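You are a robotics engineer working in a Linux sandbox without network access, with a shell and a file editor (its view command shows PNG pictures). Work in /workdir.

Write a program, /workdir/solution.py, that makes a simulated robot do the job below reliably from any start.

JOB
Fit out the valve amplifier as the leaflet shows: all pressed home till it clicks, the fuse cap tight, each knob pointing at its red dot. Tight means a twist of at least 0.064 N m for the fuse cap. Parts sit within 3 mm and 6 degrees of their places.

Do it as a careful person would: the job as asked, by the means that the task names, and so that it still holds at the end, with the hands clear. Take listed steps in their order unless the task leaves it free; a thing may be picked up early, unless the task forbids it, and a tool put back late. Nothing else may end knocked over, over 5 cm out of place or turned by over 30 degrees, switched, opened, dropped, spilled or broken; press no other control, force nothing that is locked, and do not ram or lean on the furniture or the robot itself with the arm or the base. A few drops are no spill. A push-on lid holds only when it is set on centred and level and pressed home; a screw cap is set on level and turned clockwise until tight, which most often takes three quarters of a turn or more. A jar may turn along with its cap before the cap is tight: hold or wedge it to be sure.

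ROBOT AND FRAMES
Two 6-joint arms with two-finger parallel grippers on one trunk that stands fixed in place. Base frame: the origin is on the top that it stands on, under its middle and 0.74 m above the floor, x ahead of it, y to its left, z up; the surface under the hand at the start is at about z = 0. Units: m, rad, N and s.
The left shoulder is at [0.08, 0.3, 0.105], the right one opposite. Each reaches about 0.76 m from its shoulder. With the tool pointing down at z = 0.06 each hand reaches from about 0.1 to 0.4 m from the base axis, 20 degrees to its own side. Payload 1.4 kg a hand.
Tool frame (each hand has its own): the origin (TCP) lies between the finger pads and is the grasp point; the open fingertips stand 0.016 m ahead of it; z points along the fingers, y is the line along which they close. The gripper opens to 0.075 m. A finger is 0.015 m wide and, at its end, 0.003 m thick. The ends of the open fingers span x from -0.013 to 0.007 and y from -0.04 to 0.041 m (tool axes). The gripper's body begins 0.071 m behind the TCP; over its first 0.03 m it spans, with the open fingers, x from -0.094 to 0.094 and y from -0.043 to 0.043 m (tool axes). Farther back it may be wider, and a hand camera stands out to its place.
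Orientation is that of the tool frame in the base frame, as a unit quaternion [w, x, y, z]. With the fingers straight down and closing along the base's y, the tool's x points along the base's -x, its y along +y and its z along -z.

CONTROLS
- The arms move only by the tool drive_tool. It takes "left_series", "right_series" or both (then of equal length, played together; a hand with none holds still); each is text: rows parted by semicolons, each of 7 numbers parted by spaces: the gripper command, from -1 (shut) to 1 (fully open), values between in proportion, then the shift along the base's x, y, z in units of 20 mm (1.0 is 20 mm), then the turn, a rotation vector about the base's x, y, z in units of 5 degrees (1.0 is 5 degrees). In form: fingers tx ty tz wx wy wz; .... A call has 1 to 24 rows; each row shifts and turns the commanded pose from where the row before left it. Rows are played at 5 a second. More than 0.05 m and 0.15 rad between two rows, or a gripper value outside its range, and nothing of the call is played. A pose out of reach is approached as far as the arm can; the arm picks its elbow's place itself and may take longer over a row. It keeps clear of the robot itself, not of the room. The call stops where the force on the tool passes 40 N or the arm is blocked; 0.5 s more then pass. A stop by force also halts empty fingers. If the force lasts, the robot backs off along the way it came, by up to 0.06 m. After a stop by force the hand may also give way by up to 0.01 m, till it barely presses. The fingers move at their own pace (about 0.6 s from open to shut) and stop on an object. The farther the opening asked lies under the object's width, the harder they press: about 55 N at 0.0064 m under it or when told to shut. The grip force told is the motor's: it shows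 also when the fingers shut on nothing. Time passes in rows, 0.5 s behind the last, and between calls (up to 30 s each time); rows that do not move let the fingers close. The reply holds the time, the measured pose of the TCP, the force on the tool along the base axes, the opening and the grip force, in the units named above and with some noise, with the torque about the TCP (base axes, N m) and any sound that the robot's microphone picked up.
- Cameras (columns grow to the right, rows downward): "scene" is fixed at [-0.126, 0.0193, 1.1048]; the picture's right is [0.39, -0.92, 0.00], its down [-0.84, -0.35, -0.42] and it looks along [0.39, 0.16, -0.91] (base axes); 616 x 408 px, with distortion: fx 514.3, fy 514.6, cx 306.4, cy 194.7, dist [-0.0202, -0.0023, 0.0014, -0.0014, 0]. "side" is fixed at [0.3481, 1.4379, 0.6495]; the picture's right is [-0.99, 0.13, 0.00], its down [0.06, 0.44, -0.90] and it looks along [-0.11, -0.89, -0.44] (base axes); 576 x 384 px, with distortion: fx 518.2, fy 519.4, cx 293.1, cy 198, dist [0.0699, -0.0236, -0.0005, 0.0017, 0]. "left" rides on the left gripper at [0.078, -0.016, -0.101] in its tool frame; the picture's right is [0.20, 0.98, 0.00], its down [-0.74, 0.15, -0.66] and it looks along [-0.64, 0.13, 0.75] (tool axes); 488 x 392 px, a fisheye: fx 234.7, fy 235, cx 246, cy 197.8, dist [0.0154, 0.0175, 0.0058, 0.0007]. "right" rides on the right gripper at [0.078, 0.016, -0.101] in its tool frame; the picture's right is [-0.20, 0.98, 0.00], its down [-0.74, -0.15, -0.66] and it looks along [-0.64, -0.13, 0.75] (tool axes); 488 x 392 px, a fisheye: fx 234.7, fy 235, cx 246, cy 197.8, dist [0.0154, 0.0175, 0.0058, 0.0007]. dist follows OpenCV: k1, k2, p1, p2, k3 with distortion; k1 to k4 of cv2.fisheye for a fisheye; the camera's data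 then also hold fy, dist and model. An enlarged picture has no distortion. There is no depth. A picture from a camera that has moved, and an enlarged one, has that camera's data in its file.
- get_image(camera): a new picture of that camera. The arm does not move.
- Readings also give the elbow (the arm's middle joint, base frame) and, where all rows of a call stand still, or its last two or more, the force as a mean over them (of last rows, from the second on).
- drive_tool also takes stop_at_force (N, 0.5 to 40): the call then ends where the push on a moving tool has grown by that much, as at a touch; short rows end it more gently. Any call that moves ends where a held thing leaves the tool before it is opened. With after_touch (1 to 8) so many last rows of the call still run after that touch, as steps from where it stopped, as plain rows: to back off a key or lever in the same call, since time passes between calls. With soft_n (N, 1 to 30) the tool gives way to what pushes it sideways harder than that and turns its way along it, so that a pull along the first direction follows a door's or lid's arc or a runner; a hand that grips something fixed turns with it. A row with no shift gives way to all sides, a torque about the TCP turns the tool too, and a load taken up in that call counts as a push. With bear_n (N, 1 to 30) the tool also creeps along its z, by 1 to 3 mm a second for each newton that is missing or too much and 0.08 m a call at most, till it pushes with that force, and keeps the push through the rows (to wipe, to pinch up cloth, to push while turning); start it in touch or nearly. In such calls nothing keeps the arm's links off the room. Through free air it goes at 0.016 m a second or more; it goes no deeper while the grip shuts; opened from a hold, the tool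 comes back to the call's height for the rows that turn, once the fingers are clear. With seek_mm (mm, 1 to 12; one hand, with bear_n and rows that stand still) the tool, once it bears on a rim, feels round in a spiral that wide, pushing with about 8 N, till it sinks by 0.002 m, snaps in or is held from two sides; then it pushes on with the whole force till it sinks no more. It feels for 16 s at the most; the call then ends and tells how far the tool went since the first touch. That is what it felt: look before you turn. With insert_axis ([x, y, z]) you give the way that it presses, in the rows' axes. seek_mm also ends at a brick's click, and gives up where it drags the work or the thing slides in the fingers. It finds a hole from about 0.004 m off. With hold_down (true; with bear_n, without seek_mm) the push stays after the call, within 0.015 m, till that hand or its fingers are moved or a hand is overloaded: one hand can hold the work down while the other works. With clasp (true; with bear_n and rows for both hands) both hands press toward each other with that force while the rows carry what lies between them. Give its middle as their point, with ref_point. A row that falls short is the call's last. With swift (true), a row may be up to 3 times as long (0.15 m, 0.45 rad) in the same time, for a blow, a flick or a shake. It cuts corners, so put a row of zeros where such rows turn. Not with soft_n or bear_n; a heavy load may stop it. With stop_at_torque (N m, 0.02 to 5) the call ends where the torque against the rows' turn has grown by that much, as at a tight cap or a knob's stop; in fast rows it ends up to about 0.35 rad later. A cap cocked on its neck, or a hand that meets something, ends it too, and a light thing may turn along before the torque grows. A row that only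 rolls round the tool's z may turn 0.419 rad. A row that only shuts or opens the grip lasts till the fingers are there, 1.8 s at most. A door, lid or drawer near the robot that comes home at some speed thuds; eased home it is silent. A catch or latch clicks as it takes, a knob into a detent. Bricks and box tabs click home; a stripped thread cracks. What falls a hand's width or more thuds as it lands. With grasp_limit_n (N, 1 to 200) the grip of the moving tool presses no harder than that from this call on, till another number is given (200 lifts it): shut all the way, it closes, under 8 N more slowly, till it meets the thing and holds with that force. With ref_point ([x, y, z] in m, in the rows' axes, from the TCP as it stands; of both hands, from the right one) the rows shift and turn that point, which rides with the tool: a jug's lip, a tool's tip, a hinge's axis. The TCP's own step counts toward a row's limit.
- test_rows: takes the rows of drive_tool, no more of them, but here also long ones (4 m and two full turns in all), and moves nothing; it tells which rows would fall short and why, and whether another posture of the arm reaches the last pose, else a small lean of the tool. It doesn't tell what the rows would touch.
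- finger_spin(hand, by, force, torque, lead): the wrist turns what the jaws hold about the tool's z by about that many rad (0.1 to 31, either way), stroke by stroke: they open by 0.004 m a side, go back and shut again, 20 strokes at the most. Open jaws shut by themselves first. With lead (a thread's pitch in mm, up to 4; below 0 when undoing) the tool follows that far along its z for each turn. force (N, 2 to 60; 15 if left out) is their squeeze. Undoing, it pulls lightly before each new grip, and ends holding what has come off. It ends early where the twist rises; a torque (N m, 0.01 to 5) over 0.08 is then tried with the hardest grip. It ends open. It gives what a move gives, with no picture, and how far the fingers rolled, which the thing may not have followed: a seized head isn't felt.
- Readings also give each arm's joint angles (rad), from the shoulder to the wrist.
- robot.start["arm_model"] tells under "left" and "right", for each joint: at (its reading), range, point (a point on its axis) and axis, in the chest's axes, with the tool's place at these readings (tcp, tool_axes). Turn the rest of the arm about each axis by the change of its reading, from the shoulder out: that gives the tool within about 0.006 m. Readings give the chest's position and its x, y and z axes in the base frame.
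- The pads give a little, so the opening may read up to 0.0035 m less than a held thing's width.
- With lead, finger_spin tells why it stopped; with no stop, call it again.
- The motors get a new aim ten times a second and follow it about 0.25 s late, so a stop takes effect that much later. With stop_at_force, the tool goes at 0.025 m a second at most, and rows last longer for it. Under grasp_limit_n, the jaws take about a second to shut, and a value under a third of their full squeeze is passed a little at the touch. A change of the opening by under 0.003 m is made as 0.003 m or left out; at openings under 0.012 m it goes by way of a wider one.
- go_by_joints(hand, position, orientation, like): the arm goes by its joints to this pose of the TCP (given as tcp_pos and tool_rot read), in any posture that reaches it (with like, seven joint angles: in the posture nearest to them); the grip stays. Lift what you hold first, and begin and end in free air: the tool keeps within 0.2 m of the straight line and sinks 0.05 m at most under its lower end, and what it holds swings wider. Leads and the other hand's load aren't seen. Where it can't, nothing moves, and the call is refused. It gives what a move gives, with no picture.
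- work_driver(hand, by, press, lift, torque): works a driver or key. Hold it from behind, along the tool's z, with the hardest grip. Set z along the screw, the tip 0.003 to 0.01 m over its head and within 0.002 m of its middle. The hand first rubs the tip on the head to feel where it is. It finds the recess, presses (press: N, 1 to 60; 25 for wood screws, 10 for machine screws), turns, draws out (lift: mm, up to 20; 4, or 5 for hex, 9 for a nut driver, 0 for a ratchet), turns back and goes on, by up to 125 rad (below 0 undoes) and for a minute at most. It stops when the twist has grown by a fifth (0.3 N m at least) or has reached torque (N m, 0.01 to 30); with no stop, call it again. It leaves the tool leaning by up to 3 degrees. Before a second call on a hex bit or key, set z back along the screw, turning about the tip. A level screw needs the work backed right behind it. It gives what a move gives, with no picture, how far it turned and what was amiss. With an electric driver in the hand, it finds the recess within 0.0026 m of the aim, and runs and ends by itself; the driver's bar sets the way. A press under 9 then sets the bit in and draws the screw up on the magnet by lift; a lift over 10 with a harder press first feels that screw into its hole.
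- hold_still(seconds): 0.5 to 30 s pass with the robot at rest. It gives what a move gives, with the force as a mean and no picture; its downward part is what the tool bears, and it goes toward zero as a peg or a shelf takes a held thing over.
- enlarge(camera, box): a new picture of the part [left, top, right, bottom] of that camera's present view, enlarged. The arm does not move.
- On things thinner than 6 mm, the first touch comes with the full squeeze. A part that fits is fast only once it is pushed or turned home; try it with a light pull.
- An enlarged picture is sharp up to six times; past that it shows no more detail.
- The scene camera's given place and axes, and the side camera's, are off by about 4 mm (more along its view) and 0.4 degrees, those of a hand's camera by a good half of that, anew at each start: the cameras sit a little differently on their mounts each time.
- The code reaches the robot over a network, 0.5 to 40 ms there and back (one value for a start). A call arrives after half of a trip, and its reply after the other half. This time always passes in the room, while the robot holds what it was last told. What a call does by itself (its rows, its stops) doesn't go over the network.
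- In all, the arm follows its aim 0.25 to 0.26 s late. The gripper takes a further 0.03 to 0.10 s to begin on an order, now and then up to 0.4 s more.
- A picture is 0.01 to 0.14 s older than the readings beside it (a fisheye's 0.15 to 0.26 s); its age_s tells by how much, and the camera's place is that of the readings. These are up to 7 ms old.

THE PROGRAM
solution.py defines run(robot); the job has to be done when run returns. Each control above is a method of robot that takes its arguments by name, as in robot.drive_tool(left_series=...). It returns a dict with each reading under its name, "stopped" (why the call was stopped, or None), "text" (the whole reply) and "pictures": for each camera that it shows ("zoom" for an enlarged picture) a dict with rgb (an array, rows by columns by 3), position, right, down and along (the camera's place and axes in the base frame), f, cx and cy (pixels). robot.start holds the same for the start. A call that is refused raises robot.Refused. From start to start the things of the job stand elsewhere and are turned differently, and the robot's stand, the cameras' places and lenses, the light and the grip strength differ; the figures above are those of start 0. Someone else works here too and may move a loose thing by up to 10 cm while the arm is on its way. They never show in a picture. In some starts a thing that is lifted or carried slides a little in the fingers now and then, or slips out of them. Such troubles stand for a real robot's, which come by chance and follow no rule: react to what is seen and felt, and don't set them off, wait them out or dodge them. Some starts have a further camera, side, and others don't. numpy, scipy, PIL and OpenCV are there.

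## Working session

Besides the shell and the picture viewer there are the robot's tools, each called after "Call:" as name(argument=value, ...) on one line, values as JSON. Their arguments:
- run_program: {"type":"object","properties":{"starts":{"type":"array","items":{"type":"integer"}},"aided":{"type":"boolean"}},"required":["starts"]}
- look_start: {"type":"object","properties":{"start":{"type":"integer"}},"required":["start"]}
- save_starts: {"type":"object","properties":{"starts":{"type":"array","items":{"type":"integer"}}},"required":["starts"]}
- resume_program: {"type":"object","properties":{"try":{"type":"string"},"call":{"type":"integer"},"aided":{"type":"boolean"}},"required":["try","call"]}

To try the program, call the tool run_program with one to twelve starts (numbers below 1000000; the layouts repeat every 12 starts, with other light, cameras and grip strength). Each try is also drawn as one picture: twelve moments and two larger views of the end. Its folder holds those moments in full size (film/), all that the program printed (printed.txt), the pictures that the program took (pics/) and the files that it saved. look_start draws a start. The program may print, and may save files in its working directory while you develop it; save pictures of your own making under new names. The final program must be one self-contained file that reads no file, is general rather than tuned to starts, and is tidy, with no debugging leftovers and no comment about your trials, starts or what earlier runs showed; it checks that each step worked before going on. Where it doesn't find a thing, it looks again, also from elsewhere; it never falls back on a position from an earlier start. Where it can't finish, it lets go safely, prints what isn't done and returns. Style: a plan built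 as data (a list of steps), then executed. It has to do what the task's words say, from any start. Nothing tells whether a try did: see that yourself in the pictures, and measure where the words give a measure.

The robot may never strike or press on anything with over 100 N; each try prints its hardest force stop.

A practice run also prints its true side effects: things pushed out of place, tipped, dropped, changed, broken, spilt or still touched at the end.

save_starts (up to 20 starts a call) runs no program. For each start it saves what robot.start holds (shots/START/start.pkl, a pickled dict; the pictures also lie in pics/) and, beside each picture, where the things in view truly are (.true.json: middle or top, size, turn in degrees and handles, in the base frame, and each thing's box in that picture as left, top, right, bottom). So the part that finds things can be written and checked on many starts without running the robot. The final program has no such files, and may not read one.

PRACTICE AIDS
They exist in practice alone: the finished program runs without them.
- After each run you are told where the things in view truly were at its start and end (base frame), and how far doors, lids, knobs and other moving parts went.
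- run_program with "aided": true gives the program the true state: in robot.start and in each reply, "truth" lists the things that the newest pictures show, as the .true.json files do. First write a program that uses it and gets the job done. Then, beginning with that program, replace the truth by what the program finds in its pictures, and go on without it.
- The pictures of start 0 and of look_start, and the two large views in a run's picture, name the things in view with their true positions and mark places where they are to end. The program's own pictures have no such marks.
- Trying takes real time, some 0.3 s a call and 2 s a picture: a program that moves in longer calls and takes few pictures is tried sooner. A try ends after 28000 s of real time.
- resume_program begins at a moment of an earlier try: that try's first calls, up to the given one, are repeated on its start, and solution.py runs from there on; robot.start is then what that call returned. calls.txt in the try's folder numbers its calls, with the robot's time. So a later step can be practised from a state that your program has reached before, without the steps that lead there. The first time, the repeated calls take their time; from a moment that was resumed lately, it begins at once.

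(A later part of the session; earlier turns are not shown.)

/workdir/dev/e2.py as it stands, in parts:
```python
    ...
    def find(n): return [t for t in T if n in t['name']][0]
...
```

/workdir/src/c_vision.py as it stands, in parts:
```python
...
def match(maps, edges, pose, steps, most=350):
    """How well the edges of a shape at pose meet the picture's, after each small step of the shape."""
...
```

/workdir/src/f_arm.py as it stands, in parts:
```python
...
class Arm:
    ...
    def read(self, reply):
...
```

```bash
cd /workdir; cat > dev/slidstat.py <<'E'
import re,glob,sys
for f in sorted(glob.glob('runs/02[2-9]_start*/printed.txt')+glob.glob('runs/03*_start*/printed.txt')):
    L=open(f).read().split('\n')
    for i,l in enumerate(L):
        m=re.match(r'\s+fit#(\d+) watch (.*) @(\d+) share ([\d.]+) n (\d+) step (.*)',l)
        if m and i+1<len(L):
            m2=re.match(r'\s+fit#(\d+) watch (.*) @(\d+) share ([\d.]+) n (\d+) step (.*)',L[i+1])
            if m2 and float(m2[4])>float(m[4])+0.055:
                nxt=L[i+2]
                t=nxt[nxt.find('->'):]
                print(f[5:-12],m[1],m[2],m[4],m2[4],m2[6],'|',t[:170])
E
python dev/slidstat.py | cut -c1-260 | tail -70; grep -c "^   watch" runs/029*/printed.txt | tr '\n' ' '
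```

```text
029_start105 202 fuse 0.45 0.52 [ 0.2  0.3 -0.5] [ 4.9 -3.  -0. ] | -> [-1.4  0.8 32.1] tilt [-4.   4.5] yaw -105.1 inhand [ 0.1  0.4 -0.5] [ 5.  -2.9 -0. ] w 4.9 TRUE [-1.7 -0.6] z 32 tilt 1 yaw -105
029_start105 217 fuse 0.47 0.54 [-0.3 -0.3  1.1] [-4.6  2.7 -0. ] | -> [10.5 -7.9 84.5] tilt [-1.1  2.8] yaw 29.7 inhand [-0.3 -0.3  1.1] [-4.5  2.8 -0. ] w 4.9
029_start106 217 fuse 0.59 0.66 [1.8 0.6 0.2] [ 2.1 -7.   0. ] | -> [24.   5.  94.7] tilt [-0.1 11.2] yaw -120.5 inhand [1.8 0.6 0.2] [ 2.1 -7.   0. ] w 5.2
029_start106 241 fuse 0.50 0.56 [-4.2 -1.7 -0.3] [-4.3 14.7  0. ] | -> [ 1.3 -0.3 17.6] tilt [-0.2  0. ] yaw 90.3 inhand [-0.2 -0.1  0.2] [-0.1  0.3 -0. ] w 5.2
029_start111 278 fuse 0.47 0.53 [ 1.3 -0.4 -0. ] [-0.6 -2.3  0. ] | -> [-0.8 -3.4 27.1] tilt [ 0.2 -0. ] yaw -90.2 inhand [-0.  -0.  -0.1] [-0.1 -0.1  0. ] w 4.8
029_start111 281 fuse 0.43 0.50 [ 1.1 -0.3 -0. ] [-0.5 -2.1  0. ] | -> [-1.3  1.3 16.6] tilt [0.8 2.2] yaw -89.9 inhand [ 1.1 -0.5 -0.1] [-0.8 -2.2  0. ] w 4.8
runs/029_start103/printed.txt:59 runs/029_start104/printed.txt:64 runs/029_start105/printed.txt:63 runs/029_start106/printed.txt:67 runs/029_start107/printed.txt:37 runs/029_start108/printed.txt:60 runs/029_start109/printed.txt:65 runs/029_start110/printed.txt:63 runs/029_start111/printed.txt:80 runs/029_start112/printed.txt:54 runs/029_start113/printed.txt:61 runs/029_start114/printed.txt:57 
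```

```bash
cd /workdir; for s in 108 109 114; do echo == $s; grep -n -B14 "the hand does not get to" runs/029_start$s/printed.txt | cut -c1-220 | head -50; done
```

```text
== 108
531- take([left fuse cost 4.4 lean 0 play 14 on chassis]) @714 t 820 cpu 113
532-       fit#196 sight parts board @719 share 0.61 n 1041 step [-0.7 -0.6  0.7] [ 0.   0.  -0.2]
533-       fit#197 sight fuse 7 @719 share 0.54 n 110 step [-0.1 -0.  -0. ] [ 0.  0. -0.]
534-   see_loose(left, fuse) -> [285.1 -47.6  24. ] tilt 0 TRUE off [ 0.9 -0.4  0. ] tilt 0 tips [296.3 -62.4 110.6]
535-    choose() -> [left fuse cost 4.6 lean 0 play 14 on chassis]
536-       fit#198 sight parts board @723 share 0.58 n 921 step [-0.5 -0.1 -0.1] [ 0.1 -0.  -0.1]
537-       fit#199 sight fuse 7 @723 share 0.47 n 114 step [ 0.  -0.2 -0. ] [ 0. -0. -0.]
538-   see_loose(left, fuse) -> [285.  -47.7  24. ] tilt 0 TRUE off [ 1.  -0.3  0. ] tilt 0 tips [287.6 -48.4  58.7]
539-       fit#200 sight parts board @730 share 0.60 n 886 step [ 0.1 -0.5  0.5] [-0. -0.  0.]
540-       fit#201 sight fuse 7 @730 share 0.53 n 114 step [-0.  -0.1 -0. ] [ 0.  0. -0.]
541-   see_loose(left, fuse) -> [284.9 -47.8  24. ] tilt 0 TRUE off [ 1.1 -0.2  0. ] tilt 0 tips [284.7 -47.6  43.6]
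542-       fit#202 sight parts board @734 share 0.60 n 856 step [-0.1  0.4 -0.1] [ 0.1 -0.   0. ]
543-       fit#203 sight fuse 7 @734 share 0.53 n 114 step [ 0.1  0.2 -0. ] [ 0. -0. -0.]
544-   see_loose(left, fuse) -> [285.  -47.8  24. ] tilt 0 TRUE off [ 1.  -0.2  0. ] tilt 0 tips [283.4 -48.4  30.2]
545:fuse: the hand does not get to the fuse
--
893-       fit#339 sight chassis @1455 share 0.71 n 357 step [-0.6 -0.2  0.2] [ 0.  -0.1  0. ]
894-       fit#340 gauge knob @1455 share 0.56 n 382 step [-0.2  0.1  0.7] [-0.2 -0.1  0.7]
895-    gauge(left, knob) -> 1 [-0.2  0.1  0.7] [-0.2 -0.1  0.7]
896-   inspect([left knob cost 1.5 lean 0 play 14 on chassis]) ->  TRUE [-0.2 -0.2] z -1 tilt 0 yaw 0
897-carry_out(right knob) @1455 t 1646 cpu 151
898-    choose() -> [left knob cost 4.4 lean 10 play 14 on chassis]
899- take([left knob cost 4.4 lean 10 play 14 on chassis]) @1459 t 1656 cpu 152
900-       fit#341 sight parts board @1465 share 0.72 n 315 step [-0.7  0.9  0.7] [0.3 0.3 0.1]
901-       fit#342 sight knob 12 @1465 share 0.62 n 338 step [0.1 0.1 0.1] [-0.  -0.1  0.5]
902-   see_loose(left, knob) -> [ 262.1 -129.3   29. ] tilt 0 TRUE off [ 0.9 -0.7  0.1] tilt 0 tips [ 262.9 -134.    74.1]
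903-    choose() -> [left knob cost 4.6 lean 10 play 14 on chassis]
904-       fit#343 sight parts board @1470 share 0.70 n 271 step [-0.   1.1  0.2] [ 0.1 -0.2  0.2]
905-       fit#344 sight knob 12 @1470 share 0.63 n 330 step [ 0.1 -0.  -0. ] [-0.   0.1 -0.1]
906-   see_loose(left, knob) -> [ 262.1 -129.4   29. ] tilt 0 TRUE off [ 0.9 -0.6  0.1] tilt 0 tips [ 262.1 -130.1   47.8]
907:right knob: the hand does not get to the knob
== 109
532-       fit#207 watch valve shield @739 share 0.64 n 204 step [ 0.1 -0.  -0.1] [-0.  -0.1 -0. ]
533-   watch([right valve shield cost 4.7 lean 0 play 14 on parts board]) -> [-0.2  1.   4.5] tilt [-0.  -0.3] yaw -45.0 inhand [-0.  -0.1 -0. ] [-0.1  0.  -0. ] w 26.3
534-     push 2 @741 [ 0.4 -1.7  0. ] tilt [-0.3  0.5] yaw -45.1 F [-0.41, -0.7, 0.89]
535-     push 2 @742 [ 0.1 -0.8 -0.2] tilt [-0.3  0.4] yaw -45.0 F [0.41, -0.19, 3.47]
536-     push 2.5 @743 [ 0.2 -0.8 -0.2] tilt [-0.3  0.4] yaw -45.0 F [0.39, -0.04, 3.87]
537-    choose() -> [left valve shield cost 4.5 lean 20 play 14 on chassis]
538- take([left valve shield cost 4.5 lean 20 play 14 on chassis]) @749 t 907 cpu 164
539-       fit#208 sight parts board @757 share 0.65 n 1123 step [1.4 0.4 0.7] [-0.  -0.2  0.2]
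540-       fit#209 sight valve shield 6 @757 share 0.66 n 312 step [1.  0.1 0. ] [0. 0. 0.]
541-   see_loose(left, valve shield) -> [331.4 -95.4  52.1] tilt 0 TRUE off [-2.4  1.4 -0.1] tilt 0 tips [334.8 -99.3 142.6]
542-    choose() -> [left valve shield cost 4.8 lean 20 play 14 on chassis]
543-       fit#210 sight parts board @762 share 0.65 n 1078 step [-0.3 -0.1 -0.2] [-0.  -0.2  0.1]
544-       fit#211 sight valve shield 6 @762 share 0.61 n 304 step [0.1 0.1 0.2] [ 0.  0. -0.]
545-   see_loose(left, valve shield) -> [331.5 -95.4  52.1] tilt 0 TRUE off [-2.5  1.4 -0.1] tilt 0 tips [333.  -96.8 101.2]
546:outer shield: the hand does not get to the valve shield
--
824-       fit#322 sight chassis @1405 share 0.76 n 377 step [0.3 0.1 0. ] [-0.  -0.1 -0. ]
825-       fit#323 gauge pilot lens @1405 share 0.67 n 148 step [-0.9 -0.3  1.3] [-0.3 -0.3  0. ]
826-    gauge(right, pilot lens) -> 1 [-0.9 -0.3  1.3] [-0.3 -0.3  0. ]
827-   inspect([right pilot lens cost 4.4 lean 11 play 14 on chassis]) ->  TRUE [0. 0.] z -1 tilt 0 yaw -90
828-carry_out(left knob) @1405 t 1693 cpu 197
829-    choose() -> [left knob cost 3.4 lean 0 play 14 on chassis]
830- take([left knob cost 3.4 lean 0 play 14 on chassis]) @1408 t 1704 cpu 198
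831-       fit#324 sight parts board @1414 share 0.71 n 603 step [0.2 0.1 0.8] [-0.  -0.4  0. ]
832-       fit#325 sight knob 10 @1414 share 0.61 n 356 step [ 0.  -0.   0.1] [-0.   0.1 -0.1]
833-   see_loose(left, knob) -> [ 213.8 -135.7   29. ] tilt 0 TRUE off [-1.8  1.7  0.1] tilt 0 tips [ 219.7 -155.2   91.9]
834-    choose() -> [left knob cost 3.7 lean 0 play 14 on chassis]
835-       fit#326 sight parts board @1418 share 0.70 n 527 step [-0.  -0.3  0.8] [-0.  -0.2  0. ]
836-       fit#327 sight knob 10 @1418 share 0.62 n 344 step [0.  0.  0.3] [0.  0.1 0.1]
837-   see_loose(left, knob) -> [ 213.8 -135.8   29. ] tilt 0 TRUE off [-1.8  1.8  0.1] tilt 0 tips [ 214.4 -136.6   52.1]
838:left knob: the hand does not get to the knob
== 114
411-   inspect([left valve shield cost 4.8 lean 10 play 14 on chassis]) ->  TRUE [-0.5  1.1] z -1 tilt 0 yaw 30
412-carry_out(outer shield) @581 t 637 cpu 100
413-    choose() -> [left valve shield cost 5.2 lean 10 play 14 on chassis]
414- take([left valve shield cost 5.2 lean 10 play 14 on chassis]) @584 t 643 cpu 101
415-       fit#155 sight parts board @590 share 0.74 n 447 step [0.2 0.3 0.6] [ 0.  -0.   0.1]
416-       fit#156 sight valve shield 6 @590 share 0.73 n 308 step [ 0.  0. -0.] [-0.  0. -0.]
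417-   see_loose(left, valve shield) -> [302.4 -96.3  52.1] tilt 0 TRUE off [-0.4  0.3 -0.1] tilt 0 tips [300.8 -98.9  97.9]
418-    choose() -> [left valve shield cost 5.3 lean 10 play 14 on chassis]
419-       fit#157 sight parts board @595 share 0.77 n 342 step [-0.1  0.6  0.4] [-0.  -0.  -0.1]
420-       fit#158 sight valve shield 6 @595 share 0.66 n 310 step [-0.2  0.1  0.1] [-0.  0.  0.]
421-   see_loose(left, valve shield) -> [302.5 -96.2  52.1] tilt 0 TRUE off [-0.5  0.2 -0.1] tilt 0 tips [ 307.7 -103.3  100.7]
422-       fit#159 sight parts board @602 share 0.75 n 415 step [ 0.4 -0.8  0.1] [ 0.1 -0.1  0. ]
423-       fit#160 sight valve shield 6 @602 share 0.69 n 308 step [ 0.2 -0.1 -0.1] [-0.   0.1 -0. ]
424-   see_loose(left, valve shield) -> [302.4 -96.3  52.1] tilt 0 TRUE off [-0.4  0.3 -0.1] tilt 0 tips [304.5 -98.3  88.7]
425:outer shield: the hand does not get to the valve shield
```

```bash
cd /workdir; ls runs/029_start114; sed -n 594,612p runs/029_start114/calls.txt | cut -c1-330; echo; sed -n 1470,1480p runs/029_start108/calls.txt | cut -c1-330; sed -n 1418,1428p runs/029_start109/calls.txt | cut -c1-330
```

```text
calls.txt
film
film.png
log.pkl
pics
printed.txt
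solution.py
594 659.5 s get_image
595 659.6 s enlarge
596 660.9 s drive_tool
597 661.6 s drive_tool
598 662.3 s drive_tool
599 663.0 s drive_tool
600 663.8 s drive_tool
601 663.8 s get_image
602 663.8 s enlarge
603 665.5 s drive_tool
604 666.2 s drive_tool
605 667.0 s drive_tool
606 667.7 s drive_tool
607 668.8 s drive_tool
608 670.0 s drive_tool
609 670.9 s drive_tool
610 673.8 s drive_tool
611 674.1 s test_rows
612 681.7 s drive_tool

1470 1671.8 s enlarge
1471 1672.8 s drive_tool
1472 1673.5 s drive_tool
1473 1674.3 s drive_tool
1474 1675.0 s drive_tool
1475 1676.1 s drive_tool
1476 1677.2 s drive_tool
1477 1678.2 s drive_tool
1478 1679.9 s drive_tool
1479 1685.7 s drive_tool
1480 1691.0 s drive_tool
1418 1722.0 s enlarge
1419 1723.1 s drive_tool
1420 1723.8 s drive_tool
1421 1724.5 s drive_tool
1422 1725.3 s drive_tool
1423 1726.4 s drive_tool
1424 1727.5 s drive_tool
1425 1728.5 s drive_tool
1426 1730.8 s drive_tool
1427 1737.4 s drive_tool
1428 1742.8 s drive_tool
```

```bash
cd /workdir; cat src/e_kinematics.py; sed -n 425,440p runs/029_start114/printed.txt | cut -c1-200
```

```text
# ---------------------------------------------------------------- the arm's geometry and its reading errors

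LINKS = [((0, 0, 0), 2), ((0.02, 0, 0), 1), ((0, 0, 0.264), 1), ((-0.06, 0, 0.245), 1), ((0, 0, 0.074), 0), ((0, 0, 0), 2)]
TCP = np.array([0.044, 0, 0.1664])
LOWEST = np.array([-2.58, -1.536, 0.42, -1.536, -1.536, -2.059])
HIGHEST = np.array([2.58, 2.059, 3.054, 1.536, 1.536, 2.059])
STIFFNESS = np.array([80.0, 80.0, 80.0, 10.0, 10.0, 10.0])


def chain(base, q):
    """The frames of the six joints and of the tool, for one posture or a stack of them."""
    frames = [frame(p=base)]
    for k, (step, axis) in enumerate(LINKS):
        frames.append(frames[-1] @ frame(turn(axis, q[..., k]), step))
    return frames[1:] + [frames[-1] @ frame(p=TCP)]


def solve(base, T):
    """The joint angles for a tool pose or a stack of them. Out of reach, the elbow is bent the wrong way."""
    R = T[..., :3, :3]
    x, y, z = np.moveaxis(T[..., :3, 3] - R @ TCP - base, -1, 0)
    pan = np.arctan2(y, x)
    L = turn(2, -pan) @ R
    pitch = np.arctan2(L[..., 0, 2], L[..., 2, 2]) % (2 * np.pi)
    r, z = np.hypot(x, y) - 0.02 - 0.074 * np.sin(pitch), z - 0.074 * np.cos(pitch)
    upper, fore = 0.264, np.hypot(0.06, 0.245)
    cosine = (r * r + z * z - upper ** 2 - fore ** 2) / (2 * upper * fore)
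    bend = np.arccos(cosine.clip(-1, 1)) - 10 * np.maximum(cosine - 1, 0)
    shoulder = np.arctan2(r, z) - np.arctan2(fore * np.sin(bend), upper + fore * np.cos(bend))
    elbow = bend + np.arctan2(0.06, 0.245)
    return np.stack([pan, shoulder, elbow, pitch - shoulder - elbow, -np.arcsin(L[..., 1, 2].clip(-1, 1)),
                     np.arctan2(L[..., 1, 0], L[..., 1, 1])], -1)


def slack(q):
    """How far (rad) a posture is from the nearest joint limit."""
    return np.minimum(q - LOWEST, HIGHEST - q).min(-1)


def self_gap(base, q):
    """About how far the hand is from where the controller keeps it off the arm's foot and upper arm and the mast."""
    frames = chain((0, 0, base[2]), q)
    corners = [(-55, 36, -41, 0), (-55, -36, -41, 0), (-10, 36, -41, 0), (-10, -36, -41, 0), (89, 0, -103, -11),
               (0, 24, 16, -14), (0, -24, 16, -14)]
    corners = np.array(corners) * MM
    points = corners[:, :3] @ frames[-1][..., :3, :3].swapaxes(-1, -2) + frames[-1][..., None, :3, 3]
    shoulder, upper = frames[1][..., None, :3, 3], frames[1][..., None, :3, 2]
    gaps = [norm(points - points.clip((0, 0, 0), (0, 0, 0.088))) - 0.093,
            norm(points - points.clip((-0.035, -0.103, 0), (0.029, 0.103, 0.043))) - 0.03,
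            norm(np.cross(points - shoulder, upper)) - 0.051,
            norm(points[..., :2] + base[:2]) - 0.057]
    return (np.min(gaps, 0) - corners[:, 3]).min(-1)


def pointing(yaw, lean):
    """The tool's axes with the fingers down and the camera looking along yaw, the fingers leaning that way."""
    return turn(2, yaw) @ turn(1, np.pi - lean)


def levers(q, point):
    """Each joint's torque under a unit force that pulls a point of the tool downward."""
    frames = chain((0, 0, 0), q)
    point = frames[-1][..., :3, :] @ (*point, 1)
    return -np.stack([np.cross(F[..., :3, axis], point - F[..., :3, 3])[..., 2]
                      for F, (_, axis) in zip(frames, LINKS)], -1)


def pushing(q, force):
    """What to ask of the soft joints for the tool to push down with a force while they stay at q."""
    return q + force * levers(q, (0, 0, 0)) / STIFFNESS


def sag(q, flex):
    """How far each joint gives under the arm's weight, which acts about at the hand."""
    return flex * levers(q, (-0.03, 0, -0.1))


def true_tool(base, q, error):
    """The tool's true pose. The error holds the joints' offsets and flex, the stand's shift and a local rest."""
    offsets, flex, stand, rest = error.reshape(4, 6)
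    return frame(p=base) @ nudge(stand) @ chain((0, 0, 0), q + offsets + sag(q, flex))[-1] @ nudge(rest)


def read_posture(base, T, error):
    """The joint readings at which the tool truly has the pose T."""
    offsets, flex, stand, rest = error.reshape(4, 6)
    q = solve((0, 0, 0), inv(frame(p=base) @ nudge(stand)) @ T @ inv(nudge(rest))) - offsets
    return q - sag(q - sag(q, flex), flex)


class Belief:
    """A Kalman filter over named groups of numbers: each arm's errors and each thing's place."""

    def __init__(self):
        self.mean, self.spread, self.index = np.zeros(0), np.zeros((0, 0)), {}

    def __getitem__(self, name):
        return self.mean[self.index[name]]

    def set(self, name, mean, sizes):
        if name not in self.index:
            self.index[name] = len(self.mean) + np.arange(len(mean))
            self.mean, self.spread = np.pad(self.mean, (0, len(mean))), np.pad(self.spread, (0, len(mean)))
        self.fade(self.index[name], 0.0, sizes)
        self.mean[self.index[name]] = mean

    def fade(self, index, keep, sizes):
        self.mean[index] *= keep
        self.spread[index] *= keep
        self.spread[:, index] *= keep
        self.loosen(index, np.sqrt(1 - keep ** 2) * np.asarray(sizes))

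    def loosen(self, index, sizes):
        self.spread[index, index] += np.square(sizes)

    def expect(self, model, names):
        """The pose that a model of these groups predicts, its slope by all numbers, and its spread."""
        values = [self[name] for name in names]
        pose, slope = model(*values), np.zeros((6, len(self.mean)))
        for k, name in enumerate(names):
            for step, column in zip(1e-6 * np.eye(len(values[k])), self.index[name]):
                slope[:, column] = twist(inv(pose) @ model(*values[:k], values[k] + step, *values[k + 1:])) / 1e-6
        return pose, slope, slope @ self.spread @ slope.T + 1e-10 * np.eye(6)

    def correct(self, model, names, pose, spread):
        """Takes in a pose and its spread, both found with the expected ones as their prior."""
        _, slope, before = self.expect(model, names)
        gain = self.spread @ slope.T @ np.linalg.inv(before)
        for _ in range(3):
            self.mean += gain @ twist(inv(model(*[self[name] for name in names])) @ pose)
        self.spread -= gain @ (before - spread) @ gain.T


outer shield: the hand does not get to the valve shield
 back_off() @606 t 668 cpu 102
    choose() -> [left valve shield cost 7.8 lean 20 play 14 on chassis]
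    choose() -> [right valve shield cost 3.8 lean 10 play 14 on parts board]
 take([right valve shield cost 3.8 lean 10 play 14 on parts board]) @611 t 674 cpu 105
       fit#161 sight parts board @619 share 0.61 n 905 step [0.9 2.7 1.2] [ 0.2 -0.2 -0.4]
       fit#162 sight valve shield 6 @619 share 0.67 n 322 step [-0.2 -0.2  0.2] [ 0. -0. -0.]
   see_loose(right, valve shield) -> [302.2 -96.1  52.1] tilt 0 TRUE off [-0.2  0.1 -0.1] tilt 0 tips [296.6 -89.8 157.5]
    choose() -> [right valve shield cost 3.8 lean 10 play 14 on parts board]
       fit#163 sight parts board @623 share 0.62 n 895 step [-0.2  0.7  0.1] [-0.1  0.2 -0.2]
       fit#164 sight valve shield 6 @623 share 0.66 n 310 step [0.2 0.2 0.5] [ 0.1 -0.1 -0. ]
   see_loose(right, valve shield) -> [302.4 -96.1  52.1] tilt 0 TRUE off [-0.4  0.1 -0.1] tilt 0 tips [303.8 -94.5  96.4]
       fit#165 sight parts board @628 share 0.62 n 876 step [-0.3 -0.1 -0.2] [-0.1  0.2 -0. ]
       fit#166 sight valve shield 6 @628 share 0.66 n 308 step [0.1 0.  0.4] [ 0.1 -0.1 -0. ]
   see_loose(right, valve shield) -> [302.4 -96.1  52.1] tilt 0 TRUE off [-0.4  0.1 -0.1] tilt 0 tips [305.  -94.6  89. ]
       fit#167 sight parts board @635 share 0.61 n 815 step [-0.8 -0.  -0.3] [ 0.   0.1 -0. ]
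```

```bash
cd /workdir; for s in 108 113; do echo == $s; grep -n -B30 -A22 "does not click home" runs/029_start$s/printed.txt | cut -c1-170 | grep -v "fit#" | head -60; done
```

```text
== 108
143-   watch([left output valve cost 0.6 lean 30 play 14 on chassis]) -> [-1.3 -0.9 25.1] tilt [-0.1  0.3] yaw -120.3 inhand [0.2 0.1 0. ] [ 0.2 -0.1 -0. ] w 28.8 TRUE [-
147-   watch([left output valve cost 0.6 lean 30 play 14 on chassis]) -> [ 0.4 -0.6 15.5] tilt [-0.3  0.3] yaw -120.0 inhand [0.2 0.1 0.1] [ 0.3 -0.  -0. ] w 28.8 TRUE [-
148-     push 2 @183 [-1.6  1.8 10.7] tilt [0.7 0.6] yaw -119.7 F [-0.87, 0.25, -0.28]
149-     push 2 @184 [-1.6  1.8 10.7] tilt [0.6 0.6] yaw -119.7 F [-0.65, 0.3, 1.52]
150-     push 2.5 @185 [-1.6  1.9 10.7] tilt [0.6 0.6] yaw -119.7 F [0.27, 0.0, 3.1]
151-     push 2 stir 3 @186 [-0.8  1.5 10.4] tilt [0.7 0.5] yaw -119.9 F [-0.82, -0.22, 0.61]
152-     push 2 @187 [-0.6  0.7 10.5] tilt [0.6 0.5] yaw -119.8 F [-1.13, -0.09, 0.47]
153-     push 2.5 @188 [-0.5  0.4 10.3] tilt [0.7 0.5] yaw -119.6 F [-0.58, 0.61, 2.49]
154-     push 4 @189 [-0.7  0.7 10.2] tilt [0.8 0.7] yaw -119.6 F [-0.34, 0.16, 3.21]
155-     push 6 @190 [-0.9  0.9 10. ] tilt [0.9 0.6] yaw -119.6 F [0.02, 0.08, 6.7]
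156-     push 8 @191 [-1.   1.5  9.8] tilt [0.9 0.6] yaw -119.6 F [-0.9, -0.44, 7.22]
157-     push 10 @192 [-1.2  1.8  9.6] tilt [1.  0.6] yaw -119.8 F [-0.47, -0.14, 8.56]
158-     push 12 @193 [-1.4  2.4  9.3] tilt [1.1 0.6] yaw -119.8 F [0.01, -0.61, 10.48]
159-     push 14 @194 [-1.5  2.4  9. ] tilt [1.2 1.2] yaw -119.6 F [-0.48, -0.2, 12.83]
160-     push 16 @195 [-1.7  1.8  8.9] tilt [1.3 0.9] yaw -119.5 F [0.56, 0.05, 15.71]
161-     push 18 @196 [-1.9  2.4  8.6] tilt [1.4 1.1] yaw -119.4 F [-0.22, -0.5, 17.64]
162-     push 20 @197 [-2.6  2.5  7.7] tilt [1.3 1.2] yaw -119.4 F [-0.62, -0.85, 19.41]
163-     push 22 @198 [-3.1  1.7  6. ] tilt [1.4 1.5] yaw -119.5 F [0.13, -0.43, 21.26]
164-     push 24 @199 [-4.5  2.2  4. ] tilt [1.5 2. ] yaw -119.4 F [-0.09, -0.7, 21.79]
165-     push 26 @200 [-5.1  2.5  3.4] tilt [1.5 2. ] yaw -119.4 F [-0.01, -1.25, 25.44]
166-     push 28 @201 [-5.5  2.3  3.1] tilt [1.6 1.8] yaw -119.5 F [-0.36, -1.0, 27.33]
167-     push 30 @202 [-5.6  2.2  2.9] tilt [1.5 1.7] yaw -119.6 F [0.42, -1.14, 29.64]
168-     push 32 @203 [-5.8  2.   2.6] tilt [1.5 1.9] yaw -119.7 F [0.54, -1.05, 31.63]
169-     push 34 @204 [-6.   2.5  2.1] tilt [1.6 1.9] yaw -119.5 F [0.7, -1.83, 32.55]
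170-     push 36 @205 [-6.1  2.3  1.8] tilt [1.6 1.9] yaw -119.5 F [0.48, -1.88, 34.97]
171-     push 37 @206 [-6.4  1.9  2.1] tilt [1.5 1.8] yaw -119.5 F [0.18, -1.56, 35.64]
172-     push 18.5 @207 [-1.6  1.7  6.1] tilt [1.  0.6] yaw -119.5 F [-0.57, -0.36, 20.07]
173:middle output valve: the output valve does not click home
174- back_off() @207 t 283 cpu 76
175- fit(output valve, middle output valve) @210 t 291 cpu 76
176-    choose() -> [left output valve cost 2.7 lean 30 play 14 on chassis]
180-   watch([left output valve cost 2.7 lean 30 play 14 on chassis]) -> [-1.   0.5 84.6] tilt [0.9 0.1] yaw -104.8 inhand [ 0.2 -0.3  0. ] [-0.7 -0.6 -0. ] w 28.7 TRUE [
181-    choose() -> [left output valve cost 2.5 lean 31 play 14 on chassis]
185-   watch([left output valve cost 2.5 lean 31 play 14 on chassis]) -> [-0.9  1.9 25.8] tilt [0.2 0.2] yaw -105.1 inhand [-0. -0. -0.] [-0.1 -0.   0. ] w 28.7 TRUE [-2.
189-   watch([left output valve cost 2.5 lean 31 play 14 on chassis]) -> [-0.7 -0.7 14.7] tilt [0.1 0.6] yaw -105.0 inhand [ 0.2 -0.1 -0. ] [-0.  -0.2  0. ] w 28.7 TRUE [
190-     push 2 @230 [-2.8  0.9 10.7] tilt [0.4 0.6] yaw -104.7 F [0.63, -0.31, 0.31]
191-     push 2 @231 [-2.8  0.8 10.5] tilt [0.3 0.6] yaw -104.7 F [-0.76, 0.36, 2.18]
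192-     push 2.5 @232 [-2.8  1.  10.4] tilt [0.3 0.6] yaw -104.6 F [0.22, 0.07, 3.23]
193-     push 2 stir 3 @233 [-0.1  0.1  9. ] tilt [0.1 0.5] yaw -104.5 F [-0.54, -0.51, 0.26]
194-     push 2 @234 [-0.1  0.1  8.9] tilt [0.1 0.5] yaw -104.5 F [-0.25, 0.3, 2.15]
195-     push 2.5 @235 [-0.2  0.2  8.9] tilt [0.1 0.4] yaw -104.5 F [0.32, 0.14, 2.76]
== 113
237-   watch([left output valve cost 1.1 lean 20 play 14 on chassis]) -> [-3.9  0.4 25.8] tilt [1.2 0.5] yaw -0.4 inhand [-0.1  0.   0.2] [ 0.1  0.9 -0. ] w 28.5 TRUE [ 1
241-   watch([left output valve cost 1.1 lean 20 play 14 on chassis]) -> [ 0.3  1.3 14.5] tilt [0.4 0.2] yaw 0.1 inhand [-0.4 -0.1  0.2] [ 0.   1.1 -0. ] w 28.5 TRUE [0. 
242-     push 2 @344 [-0.6 -0.6 11.1] tilt [-0.3  0.7] yaw 0.1 F [-0.26, 0.32, -0.06]
243-     push 2 @345 [-0.6 -0.2 10.8] tilt [-0.3  0.7] yaw 0.0 F [-0.24, -0.22, 1.13]
244-     push 2.5 @346 [-0.7 -0.2 10.7] tilt [-0.2  0.8] yaw 0.1 F [-0.98, -0.15, 0.98]
245-     push 4 @347 [-0.6 -0.2 10.6] tilt [-0.3  0.9] yaw 0.0 F [-0.44, 0.05, 2.41]
246-     push 6 @348 [-0.7 -0.3 10.4] tilt [-0.5  0.9] yaw -0.0 F [0.62, -0.22, 5.46]
247-     push 8 @349 [-0.6 -0.8 10.1] tilt [-0.6  0.9] yaw -0.2 F [-0.11, 0.36, 6.45]
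248-     push 10 @350 [-0.7 -0.7 10. ] tilt [-0.6  1. ] yaw -0.2 F [-0.36, 0.51, 8.87]
249-     push 12 @351 [-0.8 -0.9  9.9] tilt [-0.6  0.9] yaw -0.0 F [0.07, 0.38, 10.09]
250-     push 14 @352 [-0.8 -1.   9.7] tilt [-0.7  0.9] yaw -0.2 F [-0.16, 0.36, 12.77]
251-     push 16 @353 [-1.2 -1.4  9.8] tilt [-0.8  0.7] yaw -0.1 F [0.45, 0.45, 14.4]
252-     push 18 @354 [-1.4 -1.7  9.6] tilt [-0.9  0.6] yaw -0.1 F [0.44, 0.83, 15.81]
253-     push 20 @355 [-1.4 -2.   9.5] tilt [-0.7  0.9] yaw -0.0 F [-0.22, 1.48, 18.75]
254-     push 22 @356 [-1.8 -2.   8.5] tilt [-0.8  1.1] yaw 0.1 F [0.12, 0.98, 18.87]
255-     push 24 @357 [-2.5 -2.3  6.9] tilt [-0.9  1.2] yaw 0.0 F [0.4, 1.6, 21.74]
256-     push 26 @358 [-3.4 -2.2  5.3] tilt [-0.9  1.5] yaw 0.1 F [0.1, 1.47, 23.18]
257-     push 28 @359 [-3.7 -2.   4.8] tilt [-1.2  1.5] yaw -0.0 F [-0.35, 1.2, 25.4]
258-     push 30 @360 [-3.7 -2.2  4.6] tilt [-1.3  1.4] yaw -0.0 F [0.07, 1.5, 28.4]
259-     push 32 @361 [-3.8 -2.   4.4] tilt [-1.3  1.4] yaw 0.0 F [0.15, 2.08, 29.54]
260-     push 34 @362 [-4.2 -2.3  4.1] tilt [-1.5  1.5] yaw 0.1 F [0.06, 1.76, 31.36]
261-     push 36 @363 [-3.9 -2.4  3.9] tilt [-1.5  1.5] yaw 0.1 F [0.44, 2.1, 34.22]
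262-     push 37 @364 [-4.2 -2.3  3.8] tilt [-1.5  1.5] yaw 0.1 F [0.59, 2.14, 33.93]
263-     push 18.5 @365 [-1.  -0.8  8.9] tilt [-0.8  0.3] yaw 0.0 F [-0.15, 1.37, 18.58]
264:left output valve: the output valve does not click home
265- back_off() @365 t 487 cpu 166
266- fit(output valve, left output valve) @368 t 494 cpu 166
267-    choose() -> [left output valve cost 2.2 lean 19 play 14 on chassis]
271-   watch([left output valve cost 2.2 lean 19 play 14 on chassis]) -> [ 3.4  2.8 86.4] tilt [3.2 1.7] yaw -135.0 inhand [ 1.3 -0.3  0. ] [-0.7 -3.1 -0. ] w 28.5 TRUE [
272-    choose() -> [left output valve cost 1.6 lean 22 play 14 on chassis]
276-   watch([left output valve cost 1.6 lean 22 play 14 on chassis]) -> [-4.8 -1.5 27.9] tilt [ 0.1 -0.1] yaw -135.0 inhand [ 0.1 -0.   0.1] [-0.  0.  0.] w 28.5 TRUE [ 
280-   watch([left output valve cost 1.6 lean 22 play 14 on chassis]) -> [-0.1  0.6 13.9] tilt [-0.1  0.1] yaw -134.8 inhand [ 0.1 -0.1  0.1] [-0.  0.  0.] w 28.5 TRUE [0
281-     push 2 @389 [-3.2 -0.9 11.1] tilt [0.1 0.6] yaw -134.6 F [-0.51, 0.02, -0.5]
282-     push 2 @390 [-3.2 -0.8 10.9] tilt [0.1 0.6] yaw -134.6 F [-0.5, 0.79, 3.03]
283-     push 2.5 @391 [-3.1 -0.7 10.8] tilt [0.1 0.5] yaw -134.6 F [0.21, 0.52, 3.35]
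284-     push 2 stir 3 @392 [-2.9 -0.2 10.7] tilt [0.  0.9] yaw -134.5 F [-0.87, 0.01, 2.97]
285-     push 2 @393 [-2.8 -0.4 10.6] tilt [-0.   0.9] yaw -134.4 F [-1.15, 0.2, 2.96]
286-     push 2.5 @394 [-2.9 -0.  10.6] tilt [-0.   0.9] yaw -134.4 F [-0.12, 0.33, 4.67]
```

```bash
cd /workdir; grep -n -B12 -A12 "stopped" runs/029_start109/printed.txt | cut -c1-190 | grep -v "fit#" | head -50; echo; grep -n -B6 -A6 "is not where it was" runs/029_start109/printed.txt runs/029_start104/printed.txt | cut -d/ -f3- | cut -c1-190 | head -70
```

```text
408-   watch([left preamp valve cost 1.4 lean 10 play 14 on chassis]) -> [ 1.   0.6 12.2] tilt [-0.2  0.2] yaw -134.9 inhand [-0.  -0.4  0.4] [ 0.1  0.1 -0. ] w 19.6 TRUE [1. 0.] z 12 tilt 0
409-     push 2 @572 [-0.  -0.7  8.1] tilt [ 0.1 -0.1] yaw -135.0 F [-0.13, -0.49, 0.65]
410-     push 2 @573 [ 0.1 -0.   7.3] tilt [ 0.1 -0.2] yaw -135.0 F [-0.05, -0.45, 1.53]
411-     push 2 @574 [-0.3 -0.2  7.1] tilt [0.  0.1] yaw -135.0 F [0.33, -1.18, 2.36]
412-     push 2.5 @575 [-0.4 -0.1  6.7] tilt [0.  0.1] yaw -135.0 F [0.14, 0.39, 1.65]
413-     push 4 @576 [-0.5 -0.   6.5] tilt [0.1 0.2] yaw -135.0 F [0.46, -0.42, 2.72]
414-     push 6 @577 [-0.5  0.1  5.6] tilt [0.  0.1] yaw -135.0 F [0.48, -0.91, 5.8]
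415-     push 8 @578 [-0.7  0.2  5.1] tilt [0.  0.1] yaw -135.0 F [0.73, -0.73, 7.43]
416-     push 10 @579 [-0.4  0.5  4.8] tilt [-0.2 -0.1] yaw -134.9 F [0.04, -0.97, 9.14]
417-     push 12 @580 [-0.1  0.7  4.6] tilt [-0.  -0.1] yaw -134.9 F [0.15, -0.44, 10.12]
418-     push 14 @581 [-0.1  0.7  3.2] tilt [-0.1 -0.2] yaw -134.8 F [-0.47, -1.1, 12.28]
419-     push 16 @582 [-1.2  0.5  2.3] tilt [-0.1 -0.2] yaw -135.1 F [0.47, -0.35, 14.92]
420:   !583 drive_tool ['heard: snap', 'stopped in row 2 (left hand): the force on the tool passed its limit at 40 N (the readings are from after the stop); the commanded pose is now the mea
421-     push 9 @584 [-0.2  0.5 -0.6] tilt [-0.2  0.1] yaw -134.9 F [-0.11, -0.42, 9.0]
424-    gauge(left, preamp valve) -> 1 [0.1 0.1 0.1] [-0.2 -0.3  0. ]
425-   inspect([left preamp valve cost 1.4 lean 10 play 14 on chassis]) ->  TRUE [0. 0.] z -0 tilt 0 yaw 90
426-carry_out(inner shield) @592 t 727 cpu 150
427-    choose() -> [left valve shield cost 2.2 lean 20 play 14 on chassis]
428- take([left valve shield cost 2.2 lean 20 play 14 on chassis]) @595 t 737 cpu 151
431-   see_loose(left, valve shield) -> [331.5 -94.6  52.1] tilt 0 TRUE off [-2.5  0.6 -0.1] tilt 0 tips [328.6 -93.8 160.2]
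432-    choose() -> [left valve shield cost 2.5 lean 20 play 14 on chassis]

printed.txt-193-   see_loose(left, output valve) -> [117.3 433.3  16. ] tilt 92 TRUE off [-1.3  1.7 -1. ] tilt 91 tips [134.7 428.2  39.5]
printed.txt-194-       fit#72 sight output valve 0 @265 share 0.55 n 630 step [-0.1  0.   0.4] [-0.1 -0.2 -0. ]
printed.txt-195-   see_loose(left, output valve) -> [117.4 433.3  16. ] tilt 92 TRUE off [-1.4  1.7 -1. ] tilt 91 tips [134.8 428.8  12. ]
printed.txt-196- put_down(output valve) @270 t 394 cpu 127
printed.txt-197-    choose() -> [left output valve cost 2.2 lean 67 play 14 on valve block]
printed.txt-198-       fit#73 sight valve block @275 share 0.85 n 15 step [-0.1 -0.1  0.1] [-0.  0. -0.]
printed.txt:199:left output valve: the valve block is not where it was
printed.txt-200- back_off() @275 t 402 cpu 127
printed.txt-201- look_over(valve block) @278 t 408 cpu 127
printed.txt-202-    vantage([0.25 0.35 0.02]) -> left
printed.txt-203-       fit#74 sight valve block @282 share 0.58 n 606 step [-0.   0.1  0.2] [ 0.  -0.1 -0.2]
printed.txt-204-       fit#75 gauge preamp valve @283 share 0.63 n 267 step [0.1 0.1 0.2] [-0.1  0.1  0. ]
printed.txt-205-    gauge(left, preamp valve) -> 1 [0.1 0.1 0.2] [-0.1  0.1  0. ]
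--
printed.txt-408-       fit#154 sight parts board @537 share 0.66 n 272 step [-0.6  0.4 -0.3] [ 0.1 -0.1 -0.1]
printed.txt-409-       fit#155 sight valve shield 5 @537 share 0.66 n 292 step [-0.2  0.   0. ] [0. 0. 0.]
printed.txt-410-   see_loose(right, valve shield) -> [ 385.2 -189.9   52.1] tilt 0 TRUE off [-1.2  1.9 -0.1] tilt 0 tips [ 392.7 -188.3   45.7]
printed.txt-411- fit(valve shield, outer shield) @543 t 656 cpu 81
printed.txt-412-    choose() -> [right valve shield cost 2.4 lean 30 play 14 on chassis]
printed.txt-413-       fit#156 sight chassis @547 share 0.15 n 272 step [-3.1 -0.3  3.3] [ 0.6  0.8 -0.1]
printed.txt:414:outer shield: the chassis is not where it was
printed.txt-415- back_off() @547 t 661 cpu 82
printed.txt-416- look_over(chassis) @549 t 664 cpu 82
printed.txt-417-   !550 drive_tool ['right hand out of reach, approached as far as the arm can: row 17 (row 17: joint 4 at its end (1 is at the shoulder); short by 0.009 m and 0.017 rad)']
printed.txt-418-   !551 drive_tool ['right hand out of reach, approached as far as the arm can: row 15 (row 15: joint 4 at its end (1 is at the shoulder); short by 0.021 m and 0.052 rad)']
printed.txt-419-   !552 drive_tool ['right hand out of reach, approached as far as the arm can: row 1 (row 1: joint 4 at its end (1 is at the shoulder); short by 0.011 m and 0.035 rad)']
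printed.txt-420-    vantage([0.25 0.02 0.06]) -> left
```

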